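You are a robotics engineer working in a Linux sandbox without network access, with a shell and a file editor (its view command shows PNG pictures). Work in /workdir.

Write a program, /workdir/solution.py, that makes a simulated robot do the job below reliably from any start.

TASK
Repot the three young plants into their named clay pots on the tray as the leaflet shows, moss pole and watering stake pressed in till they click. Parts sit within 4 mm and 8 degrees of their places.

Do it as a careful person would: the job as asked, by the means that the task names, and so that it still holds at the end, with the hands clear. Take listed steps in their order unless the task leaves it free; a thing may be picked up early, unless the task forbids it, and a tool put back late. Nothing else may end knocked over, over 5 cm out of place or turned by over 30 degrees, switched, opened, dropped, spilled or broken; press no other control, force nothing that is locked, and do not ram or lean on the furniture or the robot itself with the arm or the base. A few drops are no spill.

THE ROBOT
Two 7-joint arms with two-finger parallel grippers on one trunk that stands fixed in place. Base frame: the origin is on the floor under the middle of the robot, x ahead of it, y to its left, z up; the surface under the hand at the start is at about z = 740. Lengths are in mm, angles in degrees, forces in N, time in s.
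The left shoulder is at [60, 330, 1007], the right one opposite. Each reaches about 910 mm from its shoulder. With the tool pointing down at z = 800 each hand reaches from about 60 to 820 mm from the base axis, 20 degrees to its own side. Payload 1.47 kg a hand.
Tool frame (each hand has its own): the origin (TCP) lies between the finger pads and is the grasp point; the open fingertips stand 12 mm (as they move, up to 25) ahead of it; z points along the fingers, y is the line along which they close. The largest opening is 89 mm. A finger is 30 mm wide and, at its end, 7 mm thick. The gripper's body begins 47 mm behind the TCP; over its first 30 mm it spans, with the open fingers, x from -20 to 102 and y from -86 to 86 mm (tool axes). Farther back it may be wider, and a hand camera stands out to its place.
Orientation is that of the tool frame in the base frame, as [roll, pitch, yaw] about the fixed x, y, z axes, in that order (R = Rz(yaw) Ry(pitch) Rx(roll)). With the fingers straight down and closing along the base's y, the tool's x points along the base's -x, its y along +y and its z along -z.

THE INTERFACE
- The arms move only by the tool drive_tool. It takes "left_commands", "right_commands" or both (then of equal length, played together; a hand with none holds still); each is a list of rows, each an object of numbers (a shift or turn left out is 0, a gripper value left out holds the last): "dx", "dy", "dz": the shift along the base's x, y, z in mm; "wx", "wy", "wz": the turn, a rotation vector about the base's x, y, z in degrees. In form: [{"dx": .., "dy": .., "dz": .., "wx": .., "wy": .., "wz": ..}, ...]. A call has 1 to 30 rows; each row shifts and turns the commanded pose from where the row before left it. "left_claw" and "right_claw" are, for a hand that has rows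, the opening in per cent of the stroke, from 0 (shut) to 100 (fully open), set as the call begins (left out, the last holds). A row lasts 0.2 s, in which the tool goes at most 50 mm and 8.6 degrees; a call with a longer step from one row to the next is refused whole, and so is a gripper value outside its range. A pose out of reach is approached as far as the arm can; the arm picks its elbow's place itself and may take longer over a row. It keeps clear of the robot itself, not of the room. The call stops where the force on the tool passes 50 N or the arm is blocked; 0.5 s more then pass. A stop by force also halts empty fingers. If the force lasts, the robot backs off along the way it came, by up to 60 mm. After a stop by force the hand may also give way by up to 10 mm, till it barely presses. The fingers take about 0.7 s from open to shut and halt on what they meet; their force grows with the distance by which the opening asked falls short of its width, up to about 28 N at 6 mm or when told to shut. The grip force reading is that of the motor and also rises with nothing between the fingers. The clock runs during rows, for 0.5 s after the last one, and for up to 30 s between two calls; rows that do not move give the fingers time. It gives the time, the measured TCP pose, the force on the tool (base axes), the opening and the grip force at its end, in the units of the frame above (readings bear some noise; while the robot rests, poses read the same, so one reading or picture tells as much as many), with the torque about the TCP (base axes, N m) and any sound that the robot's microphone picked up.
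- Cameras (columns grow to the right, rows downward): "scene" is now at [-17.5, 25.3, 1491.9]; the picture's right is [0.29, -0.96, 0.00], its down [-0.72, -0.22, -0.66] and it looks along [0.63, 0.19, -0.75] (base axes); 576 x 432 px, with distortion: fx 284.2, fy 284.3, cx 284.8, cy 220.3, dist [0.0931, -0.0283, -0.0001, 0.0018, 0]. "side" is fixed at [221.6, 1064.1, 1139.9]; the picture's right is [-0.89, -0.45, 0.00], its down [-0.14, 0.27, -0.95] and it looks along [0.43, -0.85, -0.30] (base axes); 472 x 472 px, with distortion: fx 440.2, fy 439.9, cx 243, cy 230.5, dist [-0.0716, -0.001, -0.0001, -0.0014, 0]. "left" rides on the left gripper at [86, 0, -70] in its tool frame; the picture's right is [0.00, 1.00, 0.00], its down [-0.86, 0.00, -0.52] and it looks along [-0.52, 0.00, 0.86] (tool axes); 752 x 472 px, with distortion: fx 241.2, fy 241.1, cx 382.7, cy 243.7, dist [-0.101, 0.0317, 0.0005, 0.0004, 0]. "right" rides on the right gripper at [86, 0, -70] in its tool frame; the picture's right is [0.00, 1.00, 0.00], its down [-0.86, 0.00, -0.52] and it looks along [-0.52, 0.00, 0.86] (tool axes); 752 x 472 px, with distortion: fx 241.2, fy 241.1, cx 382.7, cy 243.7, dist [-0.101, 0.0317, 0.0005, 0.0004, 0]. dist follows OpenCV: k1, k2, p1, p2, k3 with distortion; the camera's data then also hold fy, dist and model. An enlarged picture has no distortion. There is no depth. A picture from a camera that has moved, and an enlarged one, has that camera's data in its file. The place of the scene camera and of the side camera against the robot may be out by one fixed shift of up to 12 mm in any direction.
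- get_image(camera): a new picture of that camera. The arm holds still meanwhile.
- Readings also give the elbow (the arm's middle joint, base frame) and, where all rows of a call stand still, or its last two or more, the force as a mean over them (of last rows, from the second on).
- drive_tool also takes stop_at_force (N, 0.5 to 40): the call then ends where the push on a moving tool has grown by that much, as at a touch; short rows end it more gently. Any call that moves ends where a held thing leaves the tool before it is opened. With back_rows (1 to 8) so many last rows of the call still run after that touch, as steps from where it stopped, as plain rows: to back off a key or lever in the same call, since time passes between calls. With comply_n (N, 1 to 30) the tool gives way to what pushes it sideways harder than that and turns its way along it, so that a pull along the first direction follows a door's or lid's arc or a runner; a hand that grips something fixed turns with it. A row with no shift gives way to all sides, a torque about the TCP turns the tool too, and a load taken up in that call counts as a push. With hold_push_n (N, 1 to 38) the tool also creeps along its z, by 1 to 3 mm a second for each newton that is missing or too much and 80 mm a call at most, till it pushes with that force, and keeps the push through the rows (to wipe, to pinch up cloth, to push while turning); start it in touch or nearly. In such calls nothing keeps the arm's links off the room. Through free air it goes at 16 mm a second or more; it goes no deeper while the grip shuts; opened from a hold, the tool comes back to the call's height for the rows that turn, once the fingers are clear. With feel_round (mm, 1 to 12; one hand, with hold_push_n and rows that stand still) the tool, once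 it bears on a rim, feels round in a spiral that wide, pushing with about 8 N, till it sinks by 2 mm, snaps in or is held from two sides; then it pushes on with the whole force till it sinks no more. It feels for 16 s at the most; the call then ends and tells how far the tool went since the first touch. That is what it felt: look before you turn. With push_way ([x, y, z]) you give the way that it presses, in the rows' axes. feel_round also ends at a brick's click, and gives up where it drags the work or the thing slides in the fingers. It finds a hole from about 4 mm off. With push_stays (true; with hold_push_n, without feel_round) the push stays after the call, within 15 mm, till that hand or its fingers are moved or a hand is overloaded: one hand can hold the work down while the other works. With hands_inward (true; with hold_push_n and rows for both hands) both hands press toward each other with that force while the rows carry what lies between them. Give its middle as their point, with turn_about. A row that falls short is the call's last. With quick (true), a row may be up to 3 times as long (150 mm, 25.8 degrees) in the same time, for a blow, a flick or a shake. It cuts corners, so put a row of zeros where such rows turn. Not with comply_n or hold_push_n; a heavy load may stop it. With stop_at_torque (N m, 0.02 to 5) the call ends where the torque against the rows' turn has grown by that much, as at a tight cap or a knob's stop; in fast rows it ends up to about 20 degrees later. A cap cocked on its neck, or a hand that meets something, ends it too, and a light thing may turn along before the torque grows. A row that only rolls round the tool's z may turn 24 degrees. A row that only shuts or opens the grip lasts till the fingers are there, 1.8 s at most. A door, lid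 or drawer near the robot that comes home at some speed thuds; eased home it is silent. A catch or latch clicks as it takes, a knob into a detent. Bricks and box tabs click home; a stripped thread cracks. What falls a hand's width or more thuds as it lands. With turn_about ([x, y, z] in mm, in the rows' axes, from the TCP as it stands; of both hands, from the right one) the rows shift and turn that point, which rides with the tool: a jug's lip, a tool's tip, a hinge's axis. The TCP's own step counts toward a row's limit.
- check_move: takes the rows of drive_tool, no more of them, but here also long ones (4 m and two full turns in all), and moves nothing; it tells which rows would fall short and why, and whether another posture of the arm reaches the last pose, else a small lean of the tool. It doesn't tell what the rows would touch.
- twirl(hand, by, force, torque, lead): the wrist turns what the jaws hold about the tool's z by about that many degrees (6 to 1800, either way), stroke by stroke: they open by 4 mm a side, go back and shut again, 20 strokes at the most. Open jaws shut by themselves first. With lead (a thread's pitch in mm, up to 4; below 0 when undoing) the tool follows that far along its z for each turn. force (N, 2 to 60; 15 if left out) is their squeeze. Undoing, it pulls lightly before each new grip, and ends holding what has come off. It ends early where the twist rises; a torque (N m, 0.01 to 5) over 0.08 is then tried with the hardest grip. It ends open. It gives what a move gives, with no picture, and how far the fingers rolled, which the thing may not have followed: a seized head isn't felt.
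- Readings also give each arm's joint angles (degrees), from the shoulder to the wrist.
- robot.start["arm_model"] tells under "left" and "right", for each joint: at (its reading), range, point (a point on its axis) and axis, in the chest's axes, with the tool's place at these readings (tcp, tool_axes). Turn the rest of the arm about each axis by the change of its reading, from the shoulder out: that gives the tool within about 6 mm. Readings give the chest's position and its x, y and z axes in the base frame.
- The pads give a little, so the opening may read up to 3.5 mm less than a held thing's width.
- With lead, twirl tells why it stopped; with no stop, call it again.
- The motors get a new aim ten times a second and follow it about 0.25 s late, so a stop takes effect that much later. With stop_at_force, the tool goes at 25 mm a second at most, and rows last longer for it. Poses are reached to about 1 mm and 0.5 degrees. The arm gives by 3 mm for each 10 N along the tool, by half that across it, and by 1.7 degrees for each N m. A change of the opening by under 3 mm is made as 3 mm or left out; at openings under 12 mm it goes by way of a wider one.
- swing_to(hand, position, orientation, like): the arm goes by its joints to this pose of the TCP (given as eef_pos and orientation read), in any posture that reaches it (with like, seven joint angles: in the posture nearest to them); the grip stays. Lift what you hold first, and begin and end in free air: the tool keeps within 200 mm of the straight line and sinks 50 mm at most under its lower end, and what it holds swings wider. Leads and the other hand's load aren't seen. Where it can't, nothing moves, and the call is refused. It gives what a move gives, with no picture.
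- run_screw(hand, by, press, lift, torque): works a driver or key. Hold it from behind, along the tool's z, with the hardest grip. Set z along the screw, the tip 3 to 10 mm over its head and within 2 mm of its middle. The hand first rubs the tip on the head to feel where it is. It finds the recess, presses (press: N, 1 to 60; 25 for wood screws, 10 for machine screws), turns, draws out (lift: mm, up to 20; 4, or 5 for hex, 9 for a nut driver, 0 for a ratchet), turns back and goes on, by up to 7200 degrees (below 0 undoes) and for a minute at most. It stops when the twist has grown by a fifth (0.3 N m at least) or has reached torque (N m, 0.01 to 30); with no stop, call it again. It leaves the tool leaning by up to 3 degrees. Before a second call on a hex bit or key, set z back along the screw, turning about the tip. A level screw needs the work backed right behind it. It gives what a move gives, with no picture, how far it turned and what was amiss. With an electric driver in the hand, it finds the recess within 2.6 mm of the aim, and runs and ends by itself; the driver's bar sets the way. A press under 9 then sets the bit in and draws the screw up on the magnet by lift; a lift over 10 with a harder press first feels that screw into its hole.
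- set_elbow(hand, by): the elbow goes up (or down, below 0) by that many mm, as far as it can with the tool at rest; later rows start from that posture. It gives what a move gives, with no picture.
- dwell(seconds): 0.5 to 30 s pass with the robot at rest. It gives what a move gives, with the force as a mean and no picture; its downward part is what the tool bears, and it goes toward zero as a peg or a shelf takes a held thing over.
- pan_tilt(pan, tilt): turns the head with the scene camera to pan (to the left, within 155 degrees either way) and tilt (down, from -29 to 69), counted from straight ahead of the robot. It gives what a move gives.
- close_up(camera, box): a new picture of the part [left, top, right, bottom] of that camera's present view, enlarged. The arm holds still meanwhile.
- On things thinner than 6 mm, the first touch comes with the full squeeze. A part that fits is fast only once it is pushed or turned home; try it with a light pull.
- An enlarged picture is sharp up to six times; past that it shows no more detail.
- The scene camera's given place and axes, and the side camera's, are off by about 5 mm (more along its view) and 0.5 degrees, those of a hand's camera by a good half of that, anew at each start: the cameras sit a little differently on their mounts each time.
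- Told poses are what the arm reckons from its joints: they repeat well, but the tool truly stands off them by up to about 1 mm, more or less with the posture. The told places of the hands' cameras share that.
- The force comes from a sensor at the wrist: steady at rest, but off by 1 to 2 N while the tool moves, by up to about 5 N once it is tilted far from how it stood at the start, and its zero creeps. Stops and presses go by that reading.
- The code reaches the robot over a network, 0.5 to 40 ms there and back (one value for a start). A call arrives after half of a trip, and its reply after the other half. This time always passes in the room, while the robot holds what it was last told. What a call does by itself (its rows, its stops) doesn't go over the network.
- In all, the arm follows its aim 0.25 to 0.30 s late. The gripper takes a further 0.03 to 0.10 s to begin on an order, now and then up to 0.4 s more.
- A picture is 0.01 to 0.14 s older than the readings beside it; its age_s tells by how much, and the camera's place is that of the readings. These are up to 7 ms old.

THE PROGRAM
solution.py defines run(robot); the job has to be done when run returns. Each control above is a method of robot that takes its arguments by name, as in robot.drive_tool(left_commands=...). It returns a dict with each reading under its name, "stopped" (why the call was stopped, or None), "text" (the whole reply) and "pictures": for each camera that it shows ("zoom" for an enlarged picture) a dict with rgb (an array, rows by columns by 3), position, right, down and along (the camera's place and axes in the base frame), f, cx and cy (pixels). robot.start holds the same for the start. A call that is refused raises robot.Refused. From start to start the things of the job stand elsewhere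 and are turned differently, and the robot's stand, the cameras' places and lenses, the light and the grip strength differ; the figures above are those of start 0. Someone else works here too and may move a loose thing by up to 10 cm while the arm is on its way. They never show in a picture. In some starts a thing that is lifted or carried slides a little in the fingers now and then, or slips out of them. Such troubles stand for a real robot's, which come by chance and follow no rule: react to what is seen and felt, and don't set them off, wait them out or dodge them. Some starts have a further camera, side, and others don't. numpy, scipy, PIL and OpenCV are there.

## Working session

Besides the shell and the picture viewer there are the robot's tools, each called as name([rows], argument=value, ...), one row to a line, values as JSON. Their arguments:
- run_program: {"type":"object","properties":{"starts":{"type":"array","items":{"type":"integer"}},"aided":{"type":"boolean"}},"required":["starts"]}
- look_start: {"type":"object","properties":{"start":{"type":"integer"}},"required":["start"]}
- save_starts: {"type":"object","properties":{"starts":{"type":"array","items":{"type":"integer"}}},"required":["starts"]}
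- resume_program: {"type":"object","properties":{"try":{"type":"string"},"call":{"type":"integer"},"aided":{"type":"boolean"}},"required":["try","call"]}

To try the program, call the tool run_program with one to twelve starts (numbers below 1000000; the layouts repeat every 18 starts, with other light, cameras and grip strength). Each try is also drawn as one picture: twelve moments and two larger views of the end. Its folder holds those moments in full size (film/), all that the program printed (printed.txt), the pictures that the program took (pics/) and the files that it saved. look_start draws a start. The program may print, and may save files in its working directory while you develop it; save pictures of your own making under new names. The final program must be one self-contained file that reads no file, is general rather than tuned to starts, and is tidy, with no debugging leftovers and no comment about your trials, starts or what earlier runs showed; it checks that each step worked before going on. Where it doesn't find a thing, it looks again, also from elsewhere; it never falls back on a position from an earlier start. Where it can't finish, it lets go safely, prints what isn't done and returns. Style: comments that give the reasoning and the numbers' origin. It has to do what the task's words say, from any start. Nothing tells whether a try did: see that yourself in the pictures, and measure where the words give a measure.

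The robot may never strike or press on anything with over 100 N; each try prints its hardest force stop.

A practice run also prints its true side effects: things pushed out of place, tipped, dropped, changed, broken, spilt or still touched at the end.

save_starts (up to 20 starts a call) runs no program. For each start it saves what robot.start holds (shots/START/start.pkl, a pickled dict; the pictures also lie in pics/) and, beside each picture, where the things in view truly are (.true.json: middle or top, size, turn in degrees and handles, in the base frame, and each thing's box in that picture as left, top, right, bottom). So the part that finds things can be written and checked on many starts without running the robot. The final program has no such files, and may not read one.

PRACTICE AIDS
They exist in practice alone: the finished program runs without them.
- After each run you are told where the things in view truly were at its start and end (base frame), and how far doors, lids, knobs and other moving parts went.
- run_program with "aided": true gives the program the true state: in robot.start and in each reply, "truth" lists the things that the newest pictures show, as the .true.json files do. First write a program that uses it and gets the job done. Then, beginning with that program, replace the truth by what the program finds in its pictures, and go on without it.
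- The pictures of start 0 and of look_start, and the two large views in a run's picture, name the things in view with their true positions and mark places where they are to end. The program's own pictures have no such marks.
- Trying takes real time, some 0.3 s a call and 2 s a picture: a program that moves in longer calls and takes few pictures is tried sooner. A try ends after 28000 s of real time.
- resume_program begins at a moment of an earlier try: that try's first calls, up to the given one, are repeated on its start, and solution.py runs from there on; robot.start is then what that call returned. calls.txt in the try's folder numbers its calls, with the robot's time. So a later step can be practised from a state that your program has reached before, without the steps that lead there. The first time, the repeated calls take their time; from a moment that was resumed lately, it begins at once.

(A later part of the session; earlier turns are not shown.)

```bash
cd /workdir && wc -l src/*.py *.py | tail -70 && cat build.sh && cat src/10_geometry.py src/20_arm.py
```

```text
   185 src/20_arm.py
    39 src/30_motion0.py
    61 src/40_camera.py
   144 src/45_fit.py
   265 src/50_things.py
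   186 src/60_routes.py
    91 src/65_hands.py
   235 src/70_plans.py
    26 src/72_mount.py
    23 src/74_finding.py
   181 src/80_job.py
    30 ba.py
    47 calfit.py
    34 carve.py
    38 collect_tail.py
    60 data.py
     9 dev.py
    15 dist.py
     5 e1.py
     6 e2.py
     8 ed.py
    54 exp_tail.py
    35 fake.py
    20 grip.py
    21 kin0.py
    18 lay.py
    34 lib0.py
     5 mont.py
    14 moves.py
   178 old_routes.py
    39 prof.py
    22 rect.py
    18 rectv.py
    11 sh.py
    16 showc.py
  1469 solution.py
    10 summ.py
    10 t1.py
    28 t10.py
     9 t11.py
    22 t12.py
    13 t13.py
    19 t14.py
    13 t15.py
    16 t16.py
    22 t17.py
    21 t18.py
    11 t19.py
    21 t2.py
    16 t20.py
    15 t21.py
     9 t22.py
    15 t23.py
     8 t24.py
    11 t25.py
    15 t26.py
    13 t27.py
    21 t3.py
    30 t4.py
     9 t5.py
    18 t6.py
    18 t7.py
    28 t8.py
    10 t9.py
    11 t_kin.py
    15 tile.py
    21 tri.py
    10 tri2.py
    91 truth_tail.py
  4331 total
#!/bin/bash
cd /workdir; cat $(ls src/[0-9]*.py | grep -v '0\.py$') "$@" > solution.py; python3 -m py_compile solution.py; wc -l solution.py
from functools import lru_cache
from itertools import islice

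import cv2
import numpy as np
from scipy import ndimage
from scipy.optimize import least_squares
from scipy.spatial import cKDTree
from scipy.spatial.transform import Rotation

UP = np.array([0.0, 0.0, 1.0])


# ---------------------------------------------------------------- poses (4 x 4, mm)

def rot(axis, degrees):
    return Rotation.from_rotvec(np.radians(degrees) * np.asarray(axis, float)).as_matrix()


def rot_z(degrees):
    c, s = np.cos(np.radians(degrees)), np.sin(np.radians(degrees))
    return np.array([[c, -s, 0], [s, c, 0], [0, 0, 1.0]])


def pose(position=(0, 0, 0), axes=None):
    T = np.eye(4)
    T[:3, 3] = position
    if axes is not None:
        T[:3, :3] = axes
    return T


def upright(x, y, z, yaw=0.0):
    return pose((x, y, z), rot_z(yaw))


def inverse(T):
    return pose(-T[:3, :3].T @ T[:3, 3], T[:3, :3].T)


def apply(T, points):
    return np.asarray(points, float) @ T[:3, :3].T + T[:3, 3]


def shifted(T, by):
    return pose(T[:3, 3] + by, T[:3, :3])


def yaw_of(T):
    return np.degrees(np.arctan2(T[1, 0] - T[0, 1], T[0, 0] + T[1, 1]))


def lean_of(T):
    return np.degrees(np.arccos(np.clip(T[2, 2], -1, 1)))


def turn_between(A, B):
    """Rotation vector (degrees, base axes) that takes the axes of A to those of B."""
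    return Rotation.from_matrix(B[:3, :3] @ A[:3, :3].T).as_rotvec(degrees=True)


def wrap(angle, period=360.0):
    return (angle + period / 2) % period - period / 2


def unit(v):
    return v / np.maximum(np.linalg.norm(v, axis=-1, keepdims=True), 1e-12)


def norm(v):
    return float(np.linalg.norm(v))


def heading(degrees):
    return np.array([np.cos(np.radians(degrees)), np.sin(np.radians(degrees)), 0.0])


def bearing(v):
    return np.degrees(np.arctan2(v[1], v[0]))


def tool_axes(azimuth, tilt, roll=0.0):
    """Fingers leaning by tilt from straight down toward azimuth. At roll 0 they close level
    and the camera is on the near, lower side; at roll 180 it is on top."""
    return rot_z(azimuth) @ rot((0, 1, 0), -tilt) @ rot_z(roll) @ np.diag([-1.0, 1.0, -1.0])


def ring(radius, z=0.0, count=48, centre=(0, 0)):
    a = np.arange(count) * 2 * np.pi / count
    return np.c_[centre[0] + radius * np.cos(a), centre[1] + radius * np.sin(a), np.full(count, float(z))]


# ---------------------------------------------------------------- arm kinematics

class Kinematics:
    """Closed-form inverse kinematics from robot.start["arm_model"]. With all readings at zero the
    arm stands straight up, its joints alternately along z and y, so five lengths describe it."""

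    def __init__(self, model, chest):
        turn, shift = np.eye(3), np.zeros(3)
        points, axes = [], []
        for point, axis, reading in zip(np.array(model["point"]), unit(np.array(model["axis"])), model["at"]):
            points.append(turn @ point + shift)
            axes.append(turn @ axis)
            back = rot(axis, -reading)
            shift, turn = shift + turn @ (point - back @ point), turn @ back
        tcp = turn @ model["tcp"] + shift
        self.sign = np.round(np.sum(axes, axis=1))
        self.shoulder = points[0] + chest
        self.upper, self.fore, self.hand = ((b - a) * (1, 0, 1) for a, b in
                                            ((points[0], points[3]), (points[3], points[5]), (points[5], tcp)))
        self.flange = np.round(turn @ np.array(model["tool_axes"]).T)
        self.limits = np.array(model["range"], float)
        self.stretch = norm(self.upper) + norm(self.fore)

    def room(self, wrists):
        """How far the wrist is from the nearer of the two columns."""
        return np.hypot(wrists[..., 0] - self.shoulder[0], np.abs(wrists[..., 1]) - abs(self.shoulder[1]))

    def allows(self, wrists, room=240.0):
        """Within about 200 mm of a column the robot dodges by swinging its elbow, which may bring it down on the bench."""
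        return (np.linalg.norm(wrists - self.shoulder, axis=-1) < self.stretch - 2.5) & (self.room(wrists) > room)

    def solve(self, tools, step=4.0):
        """All postures for n tool poses, with the last joint sampled every step degrees.
        Gives joint angles, elbows, wrists and forearm axes [n, m, .] and a cost [n, m], inf if unusable."""
        tools = np.asarray(tools).reshape(-1, 4, 4)
        last = np.radians(np.arange(-168.0, 168.1, step))
        c, s = np.cos(last)[None, :, None], np.sin(last)[None, :, None]
        plain = tools[:, :3, :3] @ self.flange.T
        x7, y7, z6 = (plain[:, None, :, k] for k in range(3))
        x6, y6 = c * x7 - s * y7, s * x7 + c * y7
        wrist = tools[:, None, :3, 3] - self.hand[0] * x6 - self.hand[2] * z6
        span = np.linalg.norm(wrist - self.shoulder, axis=-1)
        line = (wrist - self.shoulder) / span[..., None]
        a, b = norm(self.upper), norm(self.fore)
        bend = np.arccos(np.clip((span ** 2 - a * a - b * b) / (2 * a * b), -1, 1))
        upper_angle, fore_angle = (np.arctan2(v[0], v[2]) for v in (self.upper, self.fore))
        q4 = bend + upper_angle - fore_angle
        # Angles in the plane of the arm, from the upper arm's axis: the line to the wrist, then the forearm's axis.
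        line_angle = upper_angle + np.arctan2(b * np.sin(bend), a + b * np.cos(bend))
        cone = q4 - line_angle
        # The forearm's axis lies on a cone round that line and has to be square to joint 6: two swivels do that.
        along = np.sum(y6 * line, axis=-1)
        e1 = unit(y6 - along[..., None] * line)
        e2 = np.cross(line, e1)
        swivel = -along / np.maximum(np.tan(cone) * np.sqrt(np.maximum(1 - along ** 2, 0)), 1e-9)
        usable = (np.abs(swivel) <= 1) & self.allows(wrist) & (cone < np.pi / 2)
        swivel = np.clip(swivel, -1, 1)[..., None]
        results = []
        for branch in (1, -1):
            inward = swivel * e1 + branch * np.sqrt(1 - swivel ** 2) * e2
            y3 = np.cross(line, inward)
            cl, sl = np.cos(line_angle)[..., None], np.sin(line_angle)[..., None]
            z3, x3 = cl * line - sl * inward, sl * line + cl * inward
            z5 = np.cos(cone)[..., None] * line + np.sin(cone)[..., None] * inward
            x5, x4 = np.cross(y6, z5), np.cross(y3, z5)
            q5 = np.arctan2(np.sum(x5 * y3, -1), np.sum(x5 * x4, -1))
            q6 = np.arctan2(np.sum(z6 * x5, -1), np.sum(z6 * z5, -1))
            for lean in (1, -1):
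                q1 = np.arctan2(lean * z3[..., 1], lean * z3[..., 0])
                q2 = lean * np.arccos(np.clip(z3[..., 2], -1, 1))
                q3 = np.arctan2(lean * y3[..., 2], -lean * x3[..., 2])
                q = np.degrees(np.stack([q1, q2, q3, q4, q5, q6, last + 0 * q1], -1)) * self.sign
                elbow = self.shoulder + self.upper[0] * x3 + self.upper[2] * z3
                margin = np.minimum(q - self.limits[:, 0], self.limits[:, 1] - q).min(-1)
                # Elbow up (its plane near upright), joints off their stops, and some reach in hand.
                level = unit(np.cross(UP, line))
                swung = np.degrees(np.arccos(np.clip(np.sum(y3 * level, -1), -1, 1)))
                spare = self.stretch - span
                cost = ((swung / 40) ** 2 + (np.maximum(35 - margin, 0) / 15) ** 2
                        + (np.maximum(45 - spare, 0) / 22) ** 2 + (np.maximum(340 - self.room(wrist), 0) / 50) ** 2
                        + (q[..., 0] / 200) ** 2)
                good = usable & (margin > 8) & (spare > 4) & (swung < 85)
                results.append((q, elbow, wrist, z5, np.where(good, cost, np.inf)))
        return [np.concatenate(part, axis=1) for part in zip(*results)]

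    def best(self, tools, step=4.0):
        """For each tool pose the most comfortable posture with the wrist bent down, and with it bent up (rows can't
        get from one to the other): angles, elbow, wrist, forearm axis and cost, each [n, 2, .]."""
        parts = self.solve(tools, step)
        costs = np.where(parts[0][:, None, :, 5] * np.array([[1], [-1]]) > 0, parts[-1][:, None], np.inf)
        return [part[np.arange(len(costs))[:, None], costs.argmin(-1)] for part in parts[:-1]] + [costs.min(-1)]

    def postures(self, tool):
        """Those of the two postures for a pose that exist, the better first."""
        q, *_, cost = (part[0] for part in self.best(tool))
        return [q[k] for k in np.argsort(cost) if np.isfinite(cost[k])]

    def chain(self, q):
        """Tool pose, and a point on each joint's axis and its direction, for the joint angles q."""
        turn, axes = np.eye(3), []
        for k, angle in enumerate(np.radians(q) * self.sign):
            c, s = np.cos(angle), np.sin(angle)
            axes.append(turn[:, 1 if k % 2 else 2])
            turn = turn @ (np.array([[c, 0, s], [0, 1, 0], [-s, 0, c]]) if k % 2 else
                           np.array([[c, -s, 0], [s, c, 0], [0, 0, 1]]))
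            if k == 2:
                elbow = self.shoulder + turn @ self.upper
            elif k == 3:
                wrist = elbow + turn @ self.fore
            elif k == 5:
                tcp = wrist + turn @ self.hand
        points = np.array([self.shoulder] * 3 + [elbow, wrist, wrist, tcp])
        return pose(tcp, turn @ self.flange), points, np.array(axes)

    def follow(self, q, tools):
        """Leads the arm from the angles q through closely spaced poses by least joint motion, keeping off the
        stops, as the robot does. Gives angles, elbows, wrists and forearm axes, or None if it can't follow."""
        q, trail = np.array(q, float), []
        for target in tools:
            before = q
            for _ in range(8):
                T, points, axes = self.chain(q)
                skew = target[:3, :3] @ T[:3, :3].T
                error = np.r_[(target[:3, 3] - T[:3, 3]) / 300, (skew - skew.T)[(2, 0, 1), (1, 2, 0)] / 2]
                if norm(error) < 0.002:
                    break
                lever = (T[:3, 3] - points) / 300
                swept = axes[:, (1, 2, 0)] * lever[:, (2, 0, 1)] - axes[:, (2, 0, 1)] * lever[:, (1, 2, 0)]
                slope = np.c_[swept, axes].T * self.sign
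                solver = slope.T @ np.linalg.inv(slope @ slope.T + 1e-4 * np.eye(6))
                away = 0.15 * (np.maximum(self.limits[:, 0] + 20 - q, 0) - np.maximum(q + 20 - self.limits[:, 1], 0))
                q = q + np.degrees(solver @ error) + away - solver @ (slope @ away)
            else:
                return None
            if np.abs(q - before).max() > 30 or np.any(q < self.limits[:, 0] - 1) or np.any(q > self.limits[:, 1] + 1):
                return None
            trail.append((q, points[3], points[4], axes[4]))
        return [np.array(part) for part in zip(*trail)]


# ---------------------------------------------------------------- the hand's shape

def tip_reach(opening):
    """How far the fingertips stand ahead of the TCP: the linkage swings them from 24.5 (shut) to 12 (open)."""
    return 24.5 - 12.5 * (max(opening - 12.0, 0.0) / 76.8) ** 2


@lru_cache(maxsize=None)
def hand_balls(opening):
    """The gripper as balls (x, y, z, radius) in the tool frame, measured on pictures of it."""
    half, tip = opening / 2, tip_reach(opening)

    def block(xs, ys, zs, radius):
        return [(x, y, z, radius) for x in xs for y in ys for z in zs]

    def rod(start, end, radius, count):
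        return [(*point, radius) for point in np.linspace(start, end, count)]

    share = np.clip((opening - 10) / 79, 0, 1)
    knuckle, corner = (half + 12, tip - 47), (51.5 + 28.5 * share ** 0.8, -45.5 - 25.5 * share)
    bend = (half + 27, tip - 63)
    side = (block(np.linspace(-11.5, 11.5, 5), [half + 3.5], tip - np.linspace(3.5, 38, 7), 3.5)
            + block((-4, 4), [half + 10], tip - np.linspace(14, 38, 5), 4)
            + [ball for x in (-7, 7) for ball in rod((x, *knuckle), (x, 10 + 0.55 * half, -50), 8, 4)]
            + rod((0, *knuckle), (0, *bend), 7.5, 3) + rod((0, *bend), (0, *corner), 7, 4)
            + rod((0, *corner), (0, 48, corner[1] - 14), 7, 4)
            + block((-14, 15), (0, 14, 28, 41), [-57], 10) + block([0], (0, 14, 27), [-73], 26)
            + block((-16, 17), [39], (-75, -95, -115), 13) + block([0], (0, 21), [-103], 32)
            + block([0], (0, 14), [-135], 38) + block((-47, -38), [8], (-95, -113), 13)
            + block((83, 99), [7], (-78, -90), 12) + rod((40, 0, -124), (80, 0, -96), 8, 5)
            + rod((0, 0, -165), (0, 0, -250), 42, 4) + [(0, 46, -171, 12)])
    side = np.array(side)
    return np.vstack([side, side[side[:, 1] > 0] * (1, -1, 1, 1)])


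def arm_balls(tools, elbows, wrists, forearms):
    """Wrist and forearm as balls [n, m, 4]. The forearm leaves the wrist along its axis, then bends to the elbow."""
    neck = tools[:, :3, 3] - 235 * tools[:, :3, 2]
    bend = wrists - 150 * forearms
    parts = [(a + share * (b - a), radius) for a, b, radius, shares in
             ((neck, wrists, 52, (0.5, 1)), (wrists, bend, 55, (0.33, 0.67, 1)), (bend, elbows, 62, (0.25, 0.5, 0.75, 1)))
             for share in shares]
    return np.stack([np.c_[centre, np.full(len(centre), radius)] for centre, radius in parts], 1)
```

```bash
cd /workdir && cat src/40_camera.py src/45_fit.py src/72_mount.py src/74_finding.py
```

```text
# ---------------------------------------------------------------- pictures

class View:
    """A picture with its camera. place is the pose of the axes right, down, along; screens are the balls of the
    gripper in front of it. Colours are kept as logarithms: their differences don't depend on exposure or colour cast."""

    def __init__(self, picture, place=None, screens=np.zeros((0, 4))):
        axes = np.array([picture["right"], picture["down"], picture["along"]], float).T
        self.place = pose(picture["position"], Rotation.from_matrix(axes).as_matrix()) if place is None else place
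        self.screens = screens
        self.focal = np.array([picture["f"], picture.get("fy", picture["f"])], float)
        self.centre = np.array([picture["cx"], picture["cy"]], float)
        self.dist = np.array(picture.get("dist", np.zeros(5)), float)
        self.tone = np.log(cv2.GaussianBlur(np.asarray(picture["rgb"], np.float32), (0, 0), 0.7) + 25)

    @property
    def eye(self):
        return self.place[:3, 3]

    def pixels(self, points):
        """Pixels of points in the base frame; those behind or far beside the lens come out off the picture."""
        local = (np.asarray(points, float) - self.eye) @ self.place[:3, :3]
        depth = np.maximum(local[..., 2], 1e-3)
        x, y = local[..., 0] / depth, local[..., 1] / depth
        r2 = x * x + y * y
        k1, k2, p1, p2, k3 = self.dist
        wide = r2 > (5.0 if k2 >= 0 else 2.5)
        r2 = np.where(wide, 0, r2)
        gain = 1 + r2 * (k1 + r2 * (k2 + r2 * k3))
        bent = np.stack([x * gain + 2 * p1 * x * y + p2 * (r2 + 2 * x * x),
                         y * gain + p1 * (r2 + 2 * y * y) + 2 * p2 * x * y], -1)
        return np.where(wide[..., None], -1e4, bent * self.focal + self.centre)

    def rays(self, pixels):
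        matrix = np.array([[self.focal[0], 0, self.centre[0]], [0, self.focal[1], self.centre[1]], [0, 0, 1]])
        flat = cv2.undistortPointsIter(np.asarray(pixels, float).reshape(-1, 1, 2), matrix, self.dist, None, None,
                                       (cv2.TERM_CRITERIA_COUNT, 30, 0)).reshape(-1, 2)
        return unit(np.c_[flat, np.ones(len(flat))] @ self.place[:3, :3].T)

    def inside(self, pixels, margin=2.0):
        return np.all((pixels >= margin) & (pixels <= np.array(self.tone.shape[1::-1]) - 1 - margin), axis=-1)

    def colours(self, pixels):
        flat = np.asarray(pixels, np.float32).reshape(-1, 2)
        padded = np.resize(flat, (len(flat) // 1000 + 1, 1000, 2))
        out = cv2.remap(self.tone, padded, None, cv2.INTER_LINEAR, borderMode=cv2.BORDER_REPLICATE)
        return out.reshape(-1, 3)[:len(flat)].reshape(np.shape(pixels)[:-1] + (3,))

    def scale(self, point):
        """Millimetres to a pixel at that point."""
        return norm(point - self.eye) / self.focal[0]

    def shows(self, points, balls=np.zeros((0, 4))):
        """Which points are in the picture, with neither the gripper nor any of the balls well in front of them."""
        balls = np.vstack([self.screens, balls])
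        ranges, centres = np.linalg.norm(points - self.eye, axis=1)[:, None], balls[:, :3] - self.eye
        along = (points - self.eye) / ranges @ centres.T
        crossed = (np.sum(centres ** 2, 1) - along ** 2 < balls[:, 3] ** 2) & (along > 0) & (along < ranges - 12)
        return self.inside(self.pixels(points)) & ~crossed.any(1)


# ---------------------------------------------------------------- fitting known outlines to pictures
# An outline is an array of rows: a point, the direction of the edge, the outward direction across it, and the
# kind of contrast: weights on (inside - outside) of the log red, green and blue; with ANY, every change counts.

LIGHT, WARM, GREEN, TEAL, ANY = np.array([(1 / 3, 1 / 3, 1 / 3), (1, 0, -1), (-0.5, 1, -0.5), (-1, 0.6, 0.4), (0, 0, 0)])
NO_EDGES = np.zeros((0, 12))


def circle_edge(radius, z, kind, count=48, centre=(0, 0)):
    outward = ring(1.0, 0.0, count)
    return np.c_[ring(radius, z, count, centre), np.cross(UP, outward), outward, np.tile(kind, (count, 1))]


def line_edge(start, end, across, kind, count=12):
    start, end = np.array(start, float), np.array(end, float)
    return np.c_[np.linspace(start, end, count), np.tile(np.r_[unit(end - start), across, kind], (count, 1))]


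def box_edges(length, width, z, kind, corner=4.0, spacing=8.0):
    sides = [(np.array(d), a, b) for d, a, b in (((1, 0, 0), length, width), ((-1, 0, 0), length, width),
                                                 ((0, 1, 0), width, length), ((0, -1, 0), width, length))]
    return np.vstack([line_edge(*(d * a / 2 + way * (b / 2 - corner) * np.cross(UP, d) + z * UP for way in (1, -1)), d, kind,
                                int(b / spacing)) for d, a, b in sides])


def flank_edges(eye, foot, top, kind, count=12, centre=(0, 0)):
    """The two sides of an upright cone, (radius, z) at its foot and top, as seen from eye."""
    (r0, z0), (r1, z1) = foot, top
    middle = np.array([*centre, 0.0])
    cosine = (r0 + (r1 - r0) * (eye[2] - z0) / (z1 - z0)) / max(norm((eye - middle)[:2]), 1e-6)
    if abs(cosine) > 0.9:
        return NO_EDGES
    sides = [heading(bearing(eye - middle) + way * np.degrees(np.arccos(cosine))) for way in (1, -1)]
    return np.vstack([line_edge(middle + r0 * d + z0 * UP, middle + r1 * d + z1 * UP, d, kind, count) for d in sides])


def facing(eye, edges, flare=0.0):
    """Which edges have their wall turned to the eye. The wall widens upward by flare (mm a mm)."""
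    return np.sum((eye - edges[:, :3]) * (edges[:, 6:9] - flare * UP), 1) > 0


def contrast(change, kind):
    return np.where(np.any(kind, axis=-1), np.sum(change * kind, -1), np.linalg.norm(change, axis=-1) / np.sqrt(3))


def edge_normals(view, T, outline):
    """The outline's pixels, and there the edge's direction and its outward normal."""
    points = apply(T, outline[:, :3])
    pixels = view.pixels(points)
    tangent, across = (view.pixels(points + 0.3 * outline[:, k:k + 3] @ T[:3, :3].T) - pixels for k in (3, 6))
    normal = unit(tangent)[:, ::-1] * (1, -1)
    return pixels, unit(tangent), normal * np.where(np.sum(normal * across, 1) < 0, -1, 1)[:, None]


def find_edges(view, T, outline, reach):
    """The nearest clear edge within reach pixels of each point of the outline: (pixel, normal, found)."""
    pixels, tangent, normal = edge_normals(view, T, outline)
    steps = np.arange(-reach - 2.0, reach + 2.1)
    along = pixels[:, None] + steps[None, :, None] * normal[:, None]
    colour = sum(view.colours(along + k * tangent[:, None]) for k in (-1.5, 0, 1.5)) / 3
    strength = contrast(colour[:, :-2] - colour[:, 2:], outline[:, None, 9:])
    before, here, after = strength[:, :-2], strength[:, 1:-1], strength[:, 2:]
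    # 0.03 is about three times the grain; past 0.3 a stronger edge is no likelier to be the right one.
    peak = (here >= before) & (here > after) & (here > 0.03)
    merit = np.where(peak, np.sqrt(np.clip(here, 0, 0.3)) * np.exp(-(steps[2:-2] / reach) ** 2), 0)
    best = np.arange(len(merit)), merit.argmax(1)
    a, b, c = before[best], here[best], after[best]
    offset = steps[2:-2][best[1]] + np.clip(0.5 * (a - c) / np.minimum(a - 2 * b + c, -1e-9), -0.5, 0.5)
    return pixels + offset[:, None] * normal, normal, merit.max(1) > 0


def match(sights, T):
    """From 0 to 1, how much of the outlines has a clear edge of the right kind under it."""
    marks = []
    for view, outline in sights:
        pixels, _, normal = edge_normals(view, T, outline)
        gap = np.clip(1.2 / view.scale(T[:3, 3]), 1.5, 3.0)
        change = view.colours(pixels - gap * normal) - view.colours(pixels + gap * normal)
        marks.append(np.clip((contrast(change, outline[:, 9:]) - 0.04) / 0.1, 0, 1))
    return float(np.concatenate(marks).mean())


def nudged(T, change, pivot):
    """T shifted by change[:3] and turned by change[3:] (degrees, base axes) about the point pivot."""
    turn = Rotation.from_rotvec(np.radians(change[3:])).as_matrix()
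    return pose(pivot + change[:3] + turn @ (T[:3, 3] - pivot), turn @ T[:3, :3])


def fit_outline(sights, T, spread, reaches, pivot=None):
    """Moves T till each (view, outline) of sights lies on its picture's edges. spread is how far each of the six
    freedoms may be off (mm, degrees about pivot); reaches are the search widths in mm, round by round.
    Gives the pose and the share of the outline that met an edge."""
    sights = [(view, outline) for view, outline in sights if len(outline)]
    pivot = T[:3, 3] if pivot is None else pivot
    spread, change = np.maximum(np.array(spread, float), 1e-3), np.zeros(6)
    for reach in reaches:
        now, matches = nudged(T, change, pivot), []
        for view, outline in sights:
            size = view.scale(apply(now, outline[:, :3].mean(0)))
            target, normal, found = find_edges(view, now, outline, int(np.clip(np.ceil(reach / size), 2, 60)))
            matches.append((view, outline[found, :3], target[found], normal[found], size))
        if sum(len(match[1]) for match in matches) < 12:
            return T, 0.0

        def misses(trial):
            """In pixels, but no finer than the half millimetre to which the outlines are known."""
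            at = nudged(T, trial, pivot)
            return np.concatenate([np.sum((view.pixels(apply(at, points)) - target) * normal, 1) * size / max(size, 0.5)
                                   for view, points, target, normal, size in matches])

        for softness in reach * np.array([1.2, 0.6, 0.3]):
            miss = misses(change)
            slope = np.stack([(misses(change + 0.02 * step) - miss) / 0.02 for step in np.eye(6)], 1)
            weight = 0.25 / (1 + (miss / max(softness, 1.2)) ** 2) ** 2
            change = change - np.linalg.solve(slope.T @ (slope * weight[:, None]) + np.diag(spread ** -2.0),
                                              slope.T @ (weight * miss) + change / spread ** 2)
    T = nudged(T, change, pivot)
    return T, match(sights, T)


def search(sights, T, span, step, turns=(0.0,), count=1):
    """Tries the outlines at every shift of T within span (x, y) and every one of the turns, on the pictures laid flat
    at the edges' heights. Gives the count best poses: starts for a fit that are free of false edges nearby."""
    half, gap = np.ceil(np.asarray(span) * np.ones(2) / step).astype(int), max(0.9 * step, 1.5)
    scores = np.zeros((len(turns), *(2 * half + 1)), np.float32)
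    axes = np.array([rot_z(yaw_of(T) + turn)[:2].T for turn in turns]) / step
    for view, outline in sights:
        levels, members = np.unique(np.c_[outline[:, 2].round(), outline[:, 9:]], axis=0, return_inverse=True)
        for k, (z, *kind) in enumerate(levels):
            edges = outline[members.ravel() == k]
            cells = np.round(np.stack([(edges[:, :3] + way * gap * edges[:, 6:9]) @ axes for way in (-1, 1)], 2)).astype(int)
            low, high = cells.min((0, 1, 2)), cells.max((0, 1, 2))
            grid = np.stack(np.meshgrid(*map(np.arange, low - half, high + half + 1), [z / step], indexing="ij"), -1)[:, :, 0]
            plan = view.colours(view.pixels(step * grid + T[:3, 3])) @ np.float32(kind if any(kind) else LIGHT)
            for score, pairs in zip(scores, cells - low):
                for pair in pairs:
                    change = np.subtract(*(plan[i:i + score.shape[0], j:j + score.shape[1]] for i, j in pair))
                    score += np.clip(change if any(kind) else np.abs(change), -0.15, 0.25)
    best = scores.max(0)
    peaks = np.argwhere(best == ndimage.maximum_filter(best, int(30 / step) | 1))
    peaks = peaks[np.argsort(-best[tuple(peaks.T)])[:count]]
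    return [upright(*T[:2, 3] + step * (peak - half), T[2, 3], yaw_of(T) + turns[scores[(slice(None), *peak)].argmax()]) for peak in peaks]


# ---------------------------------------------------------------- the hand cameras' mounts

# The mount as given; the true one is a few millimetres off it, anew at each start.
MOUNT = pose((86.3, 0, -70.3), Rotation.from_rotvec((-24.41, -24.41, 87.58), degrees=True).as_matrix())


def finger_outline():
    """Edges of the fully open fingers (dark on whatever lies behind) in the tool frame, measured on pictures."""
    edges = np.vstack([line_edge(a, b, across, -LIGHT, count) for a, b, across, count in (
        ((-8.9, 44.4, 10.05), (11.1, 44.4, 10.05), (0, -1, 1), 12), ((-13.6, 44.4, 4.1), (-13.6, 44.4, -23.9), (-1, -1, 0), 16),
        ((16.3, 51.4, 5.1), (16.3, 51.4, -1.9), (1, 1, 0), 6), ((15.7, 52.95, -7.9), (15.7, 52.9, -25.9), (1, 1, 0), 12),
        ((14.9, 47.5, 10.6), (14.9, 50, 10.6), (0, 0, 1), 5), ((7.1, 71.1, -39.9), (7.1, 79.8, -48.9), (0, 1, 1), 12))])
    return np.vstack([edges, edges * np.r_[[1, -1, 1] * 3, 1, 1, 1]])


def true_mount(pictures):
    """The camera's pose on the tool, from where its pictures show the open fingers."""
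    edges, views = finger_outline(), [View(picture, MOUNT) for picture in pictures]
    ticks = np.arange(-8, 8.1, 0.8)
    shifts = np.stack(np.meshgrid(ticks, ticks, ticks), -1).reshape(-1, 3)
    pixels, normal = views[0].pixels(edges[:, :3] + shifts[:, None]), edge_normals(views[0], np.eye(4), edges)[2]
    merit = sum(np.clip((view.colours(pixels + 2 * normal) - view.colours(pixels - 2 * normal)) @ LIGHT, -0.1, 0.3).sum(1) for view in views)
    fingers, _ = fit_outline([(view, edges) for view in views], pose(shifts[merit.argmax()]), (2, 2, 2, 0, 0, 0), (1.2, 1.0))
    return inverse(fingers) @ MOUNT


# ---------------------------------------------------------------- finding the parts in pictures

def sights_of(bench, views, thing, T):
    """For each view, that part of the thing's outline at T which nothing hides."""
    screens = np.vstack([placed(T, thing.screens)[0]] + [placed(other.T, other.balls * (1, 1, 1, 3))[0] for other in bench.things
                                                         if other is not thing and other.T is not None])
    outlines = [thing.outline(apply(inverse(T), view.eye)) for view in views]
    return [(view, outline[view.shows(apply(T, outline[:, :3]), screens)]) for view, outline in zip(views, outlines)]


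def locate(bench, views, thing, T, span=12.0, turn=8.0):
    """The thing standing upright within span (mm) and turn (degrees) of T: its pose, its match, and how much of it is in sight."""
    sights = sights_of(bench, views, thing, T)
    if sum(len(outline) for _, outline in sights) < 20:
        return T, 0.0, 0
    step = max(span / 12, 1.0)
    turn_step = np.degrees(1.5 * step / np.abs(thing.cloud[:, :2]).max())
    T = search(sights, T, span, step, [0.0] if thing.round else np.linspace(-turn, turn, 2 * int(turn / turn_step) + 3))[0]
    sights = sights_of(bench, views, thing, T)
    T, quality = fit_outline(sights, T, (4, 4, 0, 0, 0, 4 * (not thing.round)), (2.0 * step, 2.0, 1.5))
    return T, quality, sum(len(outline) for _, outline in sights)
```

```bash
cd /workdir && cat src/50_things.py
```

```text
# ---------------------------------------------------------------- the parts
# Sizes are measured on close pictures. Each part's frame stands at the middle of its foot.

BENCH = 740.0


def lathe(profile, centre=(0, 0), spacing=4.0):
    """Surface points of a profile [(radius, z), ...] turned about the vertical."""
    steps = [np.linspace(a, b, int(norm(np.subtract(a, b)) / spacing) + 2)[:-1] for a, b in zip(profile, profile[1:])]
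    return np.vstack([ring(r, z, int(2 * np.pi * r / spacing) + 1, centre) for r, z in np.vstack(steps + [profile[-1:]])])


def sheet(corner, edge_a, edge_b, spacing=5.0):
    a, b = (np.linspace(0, 1, int(norm(edge) / spacing) + 2) for edge in (edge_a, edge_b))
    return (np.array(corner, float) + a[:, None, None] * np.array(edge_a) + b[None, :, None] * np.array(edge_b)).reshape(-1, 3)


def walls(length, width, height, spacing=5.0):
    corners = np.array([(1, 1, 0), (-1, 1, 0), (-1, -1, 0), (1, -1, 0), (1, 1, 0)]) * (length / 2, width / 2, 0)
    return np.vstack([sheet(a, b - a, height * UP, spacing) for a, b in zip(corners, corners[1:])])


def slab(centre, length, width, height):
    top = sheet((-length / 2, -width / 2, height), (length, 0, 0), (0, width, 0), 14)
    return np.vstack([walls(length, width, height, 14), top]) + (*centre, BENCH)


def stalk(joints, radius=2.6):
    line = np.vstack([np.linspace(a, b, int(norm(np.subtract(a, b)) / 3) + 2) for a, b in zip(joints, joints[1:])])
    return (line[:, None] + ring(radius, 0, 6)).reshape(-1, 3)


def leaf(base, tip, half_width):
    """A blade that is widest at its stalk and has lobes behind it; 4 mm thick to cover its curl."""
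    rib = np.subtract(tip, base)
    side = unit(np.cross(rib, UP))
    along, across = np.meshgrid(np.linspace(-0.32, 1, 20), np.linspace(-1, 1, 15))
    across = across * half_width * np.interp(along, (-0.32, -0.22, 0, 0.3, 0.65, 1), (0.6, 0.85, 1, 0.96, 0.62, 0.05))
    blade = np.array(base) + along.reshape(-1, 1) * rib + across.reshape(-1, 1) * side
    return np.vstack([blade + face * unit(np.cross(rib, side)) for face in (-2, 2)])


def as_balls(points, radius=2.0, grain=11.0):
    _, first = np.unique(np.round(points / grain), axis=0, return_index=True)
    return np.c_[points[first], np.full(len(first), radius)]


class Thing:
    """A part on the bench; T is its pose as last seen. A part that is carried also has: slack, how much wider
    than the grip the fingers stand on the way in and out; lifts, the rise that frees it on the bench and in
    a holder; turns, the yaws that look alike; guarded, the last stretch over its place that is felt down."""

    turns, round = (0.0,), False
    drop, guarded = 0.0, 16.0
    screens = np.zeros((0, 4))

    def __init__(self, name, cloud):
        self.name, self.cloud, self.balls = name, cloud, as_balls(cloud)
        self.T, self.table = None, None

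    @property
    def at(self):
        return self.T[:3, 3]

    def points(self):
        return apply(self.T, self.cloud)

    def outline(self, eye):
        """The edges that a camera at eye (in the part's frame) should see."""
        return np.vstack(self.edges(eye))

    def lift_at(self, T):
        """The straight rise that frees the part where it stands, at T."""
        return self.lifts[int(T[2, 3] > BENCH + 7)]

    def grip_table(self):
        """The tool's poses on the part, the width between the fingers, and how much each grip is disliked."""
        if self.table is None:
            self.table = [np.array(column) for column in zip(*self.grips())]
        return self.table


class Tray(Thing):
    """Its x runs to the right along the rings, as in the leaflet."""

    PITCH, FLOOR = 135.0, 4.0

    def __init__(self):
        rings = [lathe([(38, 4), (40, 12), (45, 12)], (k * self.PITCH, 0)) for k in (-1, 0, 1)]
        super().__init__("tray", np.vstack([walls(410, 125, 20), *rings]))

    def edges(self, eye):
        rim, foot = box_edges(411.5, 126.5, 19, TEAL, 20), box_edges(405, 120, 2, TEAL, 20)
        return [rim[~facing(eye, rim, 0.15)], foot[facing(eye, foot, 0.15)],
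                *(circle_edge(radius, 12, way * LIGHT, 24, (k * self.PITCH, 0)) for radius, way in ((45, 1), (40, -1)) for k in (-1, 0, 1))]

    def ring(self, k):
        return self.T @ pose((k * self.PITCH, 0, self.FLOOR))


class Pack(Thing):
    """Its x runs from the elephant ear's cup to the monstera's."""

    PITCH, FLOOR = 115.0, 8.0

    def __init__(self):
        cups = [lathe([(35, 4), (44, 68), (47.5, 71), (47, 75), (44, 75)], (k * self.PITCH, 0)) for k in (-1, 0, 1)]
        super().__init__("nursery pack", np.vstack([walls(321, 80, 4), *cups]))
        self.screens = np.array([(k * self.PITCH, 0, z, 41 + z / 10) for k in (-1, 0, 1) for z in (20, 35)])

    def edges(self, eye):
        rims = np.vstack([circle_edge(46.3, 75, -LIGHT, 32, (k * self.PITCH, 0)) for k in (-1, 0, 1)])
        return [rims[~facing(eye, rims, 0.13)], box_edges(321, 80, 3, -LIGHT)]

    def cup(self, k):
        return self.T @ pose((k * self.PITCH, 0, self.FLOOR))


class Block(Thing):
    """Its x runs from the stake's hole to the pole's."""

    def __init__(self):
        top = sheet((-52, -20, 38), np.array([104, 0, 0]), np.array([0, 40, 0]))
        super().__init__("cane block", np.vstack([walls(116, 60, 5), walls(104, 40, 38), top]))

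    def edges(self, eye):
        top, base = box_edges(104, 44, 38, WARM, spacing=5), box_edges(116, 60, 3, WARM, spacing=5)
        return [top[~facing(eye, top, -0.2)], base[facing(eye, base, -0.2)]]

    def hole(self, k):
        return self.T @ pose((30 * k, 0, 6))


class Pot(Thing):
    """Too wide for the jaws, so it is pinched by its rim. Its two labels face its y and -y."""

    FLOOR, HEIGHT = 5.0, 101.0
    round = True
    slack, lifts, turns = (22, 16), (35.0, 35.0), (0.0, 180.0)

    def __init__(self, name):
        super().__init__(name, lathe([(0, 8), (31, 8), (48.7, 100), (53, 101), (54.5, 98), (54, 82), (49, 81), (35.7, 0)]))

    def edges(self, eye):
        outer, foot = circle_edge(54.6, 99.4, ANY, 72), circle_edge(35.7, 0, ANY)
        return [outer[~facing(eye, outer, 0.1)], circle_edge(49, 100.6, -LIGHT, 72), foot[facing(eye, foot, 0.3)],
                flank_edges(eye, (37.3, 8), (45.3, 57), ANY)]

    def grips(self):
        """The pads lie along the wall, which leans by 10 degrees; about their normal the hand may tilt freely."""
        for azimuth in range(0, 360, 15):
            for tilt in (0, 15, -15, 30, -30, 45, -45):
                for roll in (0, 180):
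                    axes = rot((1, 0, 0), -10) @ tool_axes(0, tilt, roll)
                    yield upright(0, 0, 0, azimuth) @ pose((0, 50.3, 95), axes), 10, (tilt / 40) ** 2


class Disc(Thing):
    THICK = 8.0
    drop, round = 23.0, True
    slack, lifts, turns = (20, 7), (35.0, 90.0), np.arange(0.0, 360, 30)

    def __init__(self):
        super().__init__("drain disc", lathe([(28, 0), (28, 8), (6, 8), (6, 28), (4, 31), (0, 31)], spacing=3.0))

    def edges(self, eye):
        top, foot = circle_edge(28, self.THICK, LIGHT), circle_edge(28, 2, LIGHT)
        return [top[~facing(eye, top)], foot[facing(eye, top)]]

    def grips(self):
        """The fingertips take only the top 10 mm of the peg, so that they reach as deep into the pot as can be."""
        for azimuth in range(0, 360, 30):
            for tilt in (0, 8, 16, 24, 40, 55, 65):
                for roll in (0, 180):
                    axes = tool_axes(azimuth, tilt, roll)
                    yield pose((0, 0, 21 + tilt / 7), axes) @ pose((0, 0, tilt / 5.5 - tip_reach(12))), 12, (tilt / 30) ** 2


class Plant(Thing):
    """A root ball with a stout stub to hold it by; the leaves lean toward its -y."""

    SOIL, SOCKET = 68.0, (0.0, 22.0)
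    guarded = 36.0
    slack, lifts = (22, 30), (40.0, 105.0)

    def __init__(self, name, stub, top, girths, shoots, holds):
        self.stub, self.top, self.girths, self.holds = stub, top, girths, holds
        self.joints = [np.array(joints, float) for joints, _, _ in shoots]
        self.leaves = np.vstack([leaf(joints[-1], tip, half_width) for joints, tip, half_width in shoots])
        self.stalks = np.vstack([stalk(joints) for joints, _, _ in shoots])
        self.ball = lathe([(0, 0), (30, 0), (41, 68), (36, 74), (0, 76)])
        self.screens = as_balls(np.vstack([self.leaves, lathe([(5, 80), (5, top)], stub)]), 5.0, 7.0)
        super().__init__(name, np.vstack([self.ball, lathe([(8.5, 72), (8.5, top), (0, top)], stub), self.leaves, self.stalks]))

    def edges(self, eye):
        soil, foot = circle_edge(41.3, 70.5, WARM, 64), circle_edge(29, 0, WARM)
        edges = [soil[~facing(eye, soil, 0.16)], foot[facing(eye, foot, 0.2)], flank_edges(eye, (30.2, 6), (39.2, 62), WARM),
                 flank_edges(eye, (self.girths[0], 84), (self.girths[0], self.top - 12), WARM if self.stub[1] > 0 else GREEN, 12, self.stub)]
        if self.stub[1] < 0:
            edges += [circle_edge(radius, 76, way * LIGHT, 24, self.SOCKET) for radius, way in ((11, 1), (7.7, -1))]
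        for joints in self.joints:
            for a, b in zip(joints, joints[1:]):
                side = self.girths[1] * unit(np.cross(b - a, eye - a))
                edges.append(np.vstack([line_edge(a + d, b + d, unit(d), GREEN, int(norm(b - a) / 6) + 2)[1:] for d in (side, -side)]))
        return edges

    def grips(self):
        """The jaws are centred on all that comes between them, stalks included."""
        core = np.vstack([self.stalks, lathe([(8.5, 72), (8.5, self.top)], self.stub, 1.5)])
        for azimuths, tilt, roll, height, beyond, aside, lean, dislike in self.holds:
            for azimuth in azimuths:
                axes = rot(heading(azimuth), lean * np.sign(heading(azimuth)[0])) @ tool_axes(azimuth, tilt, roll)
                tool = pose((*self.stub, height), axes) @ pose((aside, 0, beyond - 24))
                x, y, z = apply(inverse(tool), core).T
                y = y[(np.abs(x) < 15) & (np.abs(z + 3) < 27)]
                yield tool @ pose((0, (y.min() + y.max()) / 2, 0)), round(np.ptp(y)), dislike


class Cane(Thing):
    """The moss pole or the watering stake: a peg of 32 mm under a body that is held near its top."""

    PEG = 32.0
    guarded, slack = 44.0, (26, 14)
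    turns, round = np.arange(0.0, 360, 15), True

    def __init__(self, name, body, lift):
        super().__init__(name, lathe([(0, 0), (5, 4), (5, self.PEG), *body, (0, body[-1][1])], spacing=3.0))
        self.body, (self.radius, self.length) = body, body[-1]
        self.lifts = (50.0, lift)

    def edges(self, eye):
        top = circle_edge(self.radius + 0.2, self.length, WARM, 32)
        edges = [top[~facing(eye, top)], *(flank_edges(eye, a, b, WARM, int((b[1] - a[1]) / 5)) for a, b in zip(self.body, self.body[1:]))]
        return edges + [circle_edge(10.5, self.length, -LIGHT, 32)] * (self.length < 150)

    def grips(self):
        for azimuth in range(0, 360, 15):
            for tilt in (0, 15, 30, 45, 60, 75):
                for roll in (0, 180):
                    tool = pose((0, 0, self.length - 14), tool_axes(azimuth, tilt, roll)) @ pose((0, 0, -5))
                    yield tool, round(2 * self.radius), (tilt / 60) ** 2


def make_plants():
    """Each shoot is its stalk's bends, its leaf's tip and the leaf's half width, triangulated from pictures."""
    return [Plant("monstera", (0, -8), 133, (8.1, 1.8),
                  [([(-3.5, -13.5, 86), (-10.5, -16, 97), (-16, -19, 110), (-19.5, -22.6, 130), (-22, -26, 166)], (-38.5, -40, 126), 22),
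                   ([(3.5, -13.5, 86), (10.5, -16, 97), (16, -19, 110), (19.5, -22.6, 130), (22, -26, 176)], (38.5, -41, 136), 22),
                   ([(0, -14, 86), (0, -19, 110), (0, -24, 140), (0, -30, 210)], (0, -57, 162), 28)],
                  [((2,), 84, 180, 105, 14, 0, 4.5, 2), ((178,), 80, 180, 106, 14, 0, 4.5, 2),
                   ((44,), 85, 180, 110, 11, 0, 7, 0.5), ((130,), 84, 180, 111, 11, 0, 7, 0), ((-43,), 60, 180, 105, 12, 0, 5, 0),
                   ((43,), 75, 180, 101, 10, 0, 7, 0.5), ((-90,), 45, 180, 114, -0.5, 0, 0, 0)]),
            Plant("money tree", (0, 8), 146, (8.8, 1.55),
                  [([(0, 1.5, 129), (-6, -2.6, 135), (-13.5, -9, 148), (-22, -19, 178)], (-45, -42, 168), 27),
                   ([(0, 1.5, 129), (6, -2.6, 135), (13, -8, 148), (22, -19, 188)], (46, -41, 179), 27),
                   ([(0, 1.5, 129), (0, -6, 148), (0, -14.5, 175), (0, -26, 212)], (0, -60, 203), 28)],
                  [(range(-180, 1, 15), 60, 180, 106, 14, 0, 0, 0), (range(-180, 180, 15), 75, 180, 105, 12, 0, 0, 0),
                   (range(-135, -44, 15), 40, 0, 104, 12, 0, 0, 0), (range(-180, 180, 15), 85, 180, 107, 12, 0, 0, 0.5)]),
            Plant("elephant ear", (0, -12), 124, (9.7, 2.8),
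                  [([(-1, -21, 82), (-4, -23.6, 110), (-6.4, -28, 140), (-8.3, -34.5, 185), (-10, -38, 230)], (-17.5, -57, 168), 31),
                   ([(1, -22, 82), (8, -24.5, 110), (13.3, -27.5, 140), (18.5, -35, 185)], (27.6, -49, 135), 24)],
                  [((-81,), 30, 0, 102, 13, 0, 0, 0.5), ((-81,), 45, 0, 104, 11, 0, 0, 0), ((-81,), 60, 180, 105, 11, 0, 0, 0), ((-81,), 75, 180, 106, 10, 0, 0, 0),
                   ((-22,), 72, 180, 108, 13, 0, 4.5, 0.5), ((-3,), 77, 180, 108, 15, 0, 4.5, 0.5)])]
```

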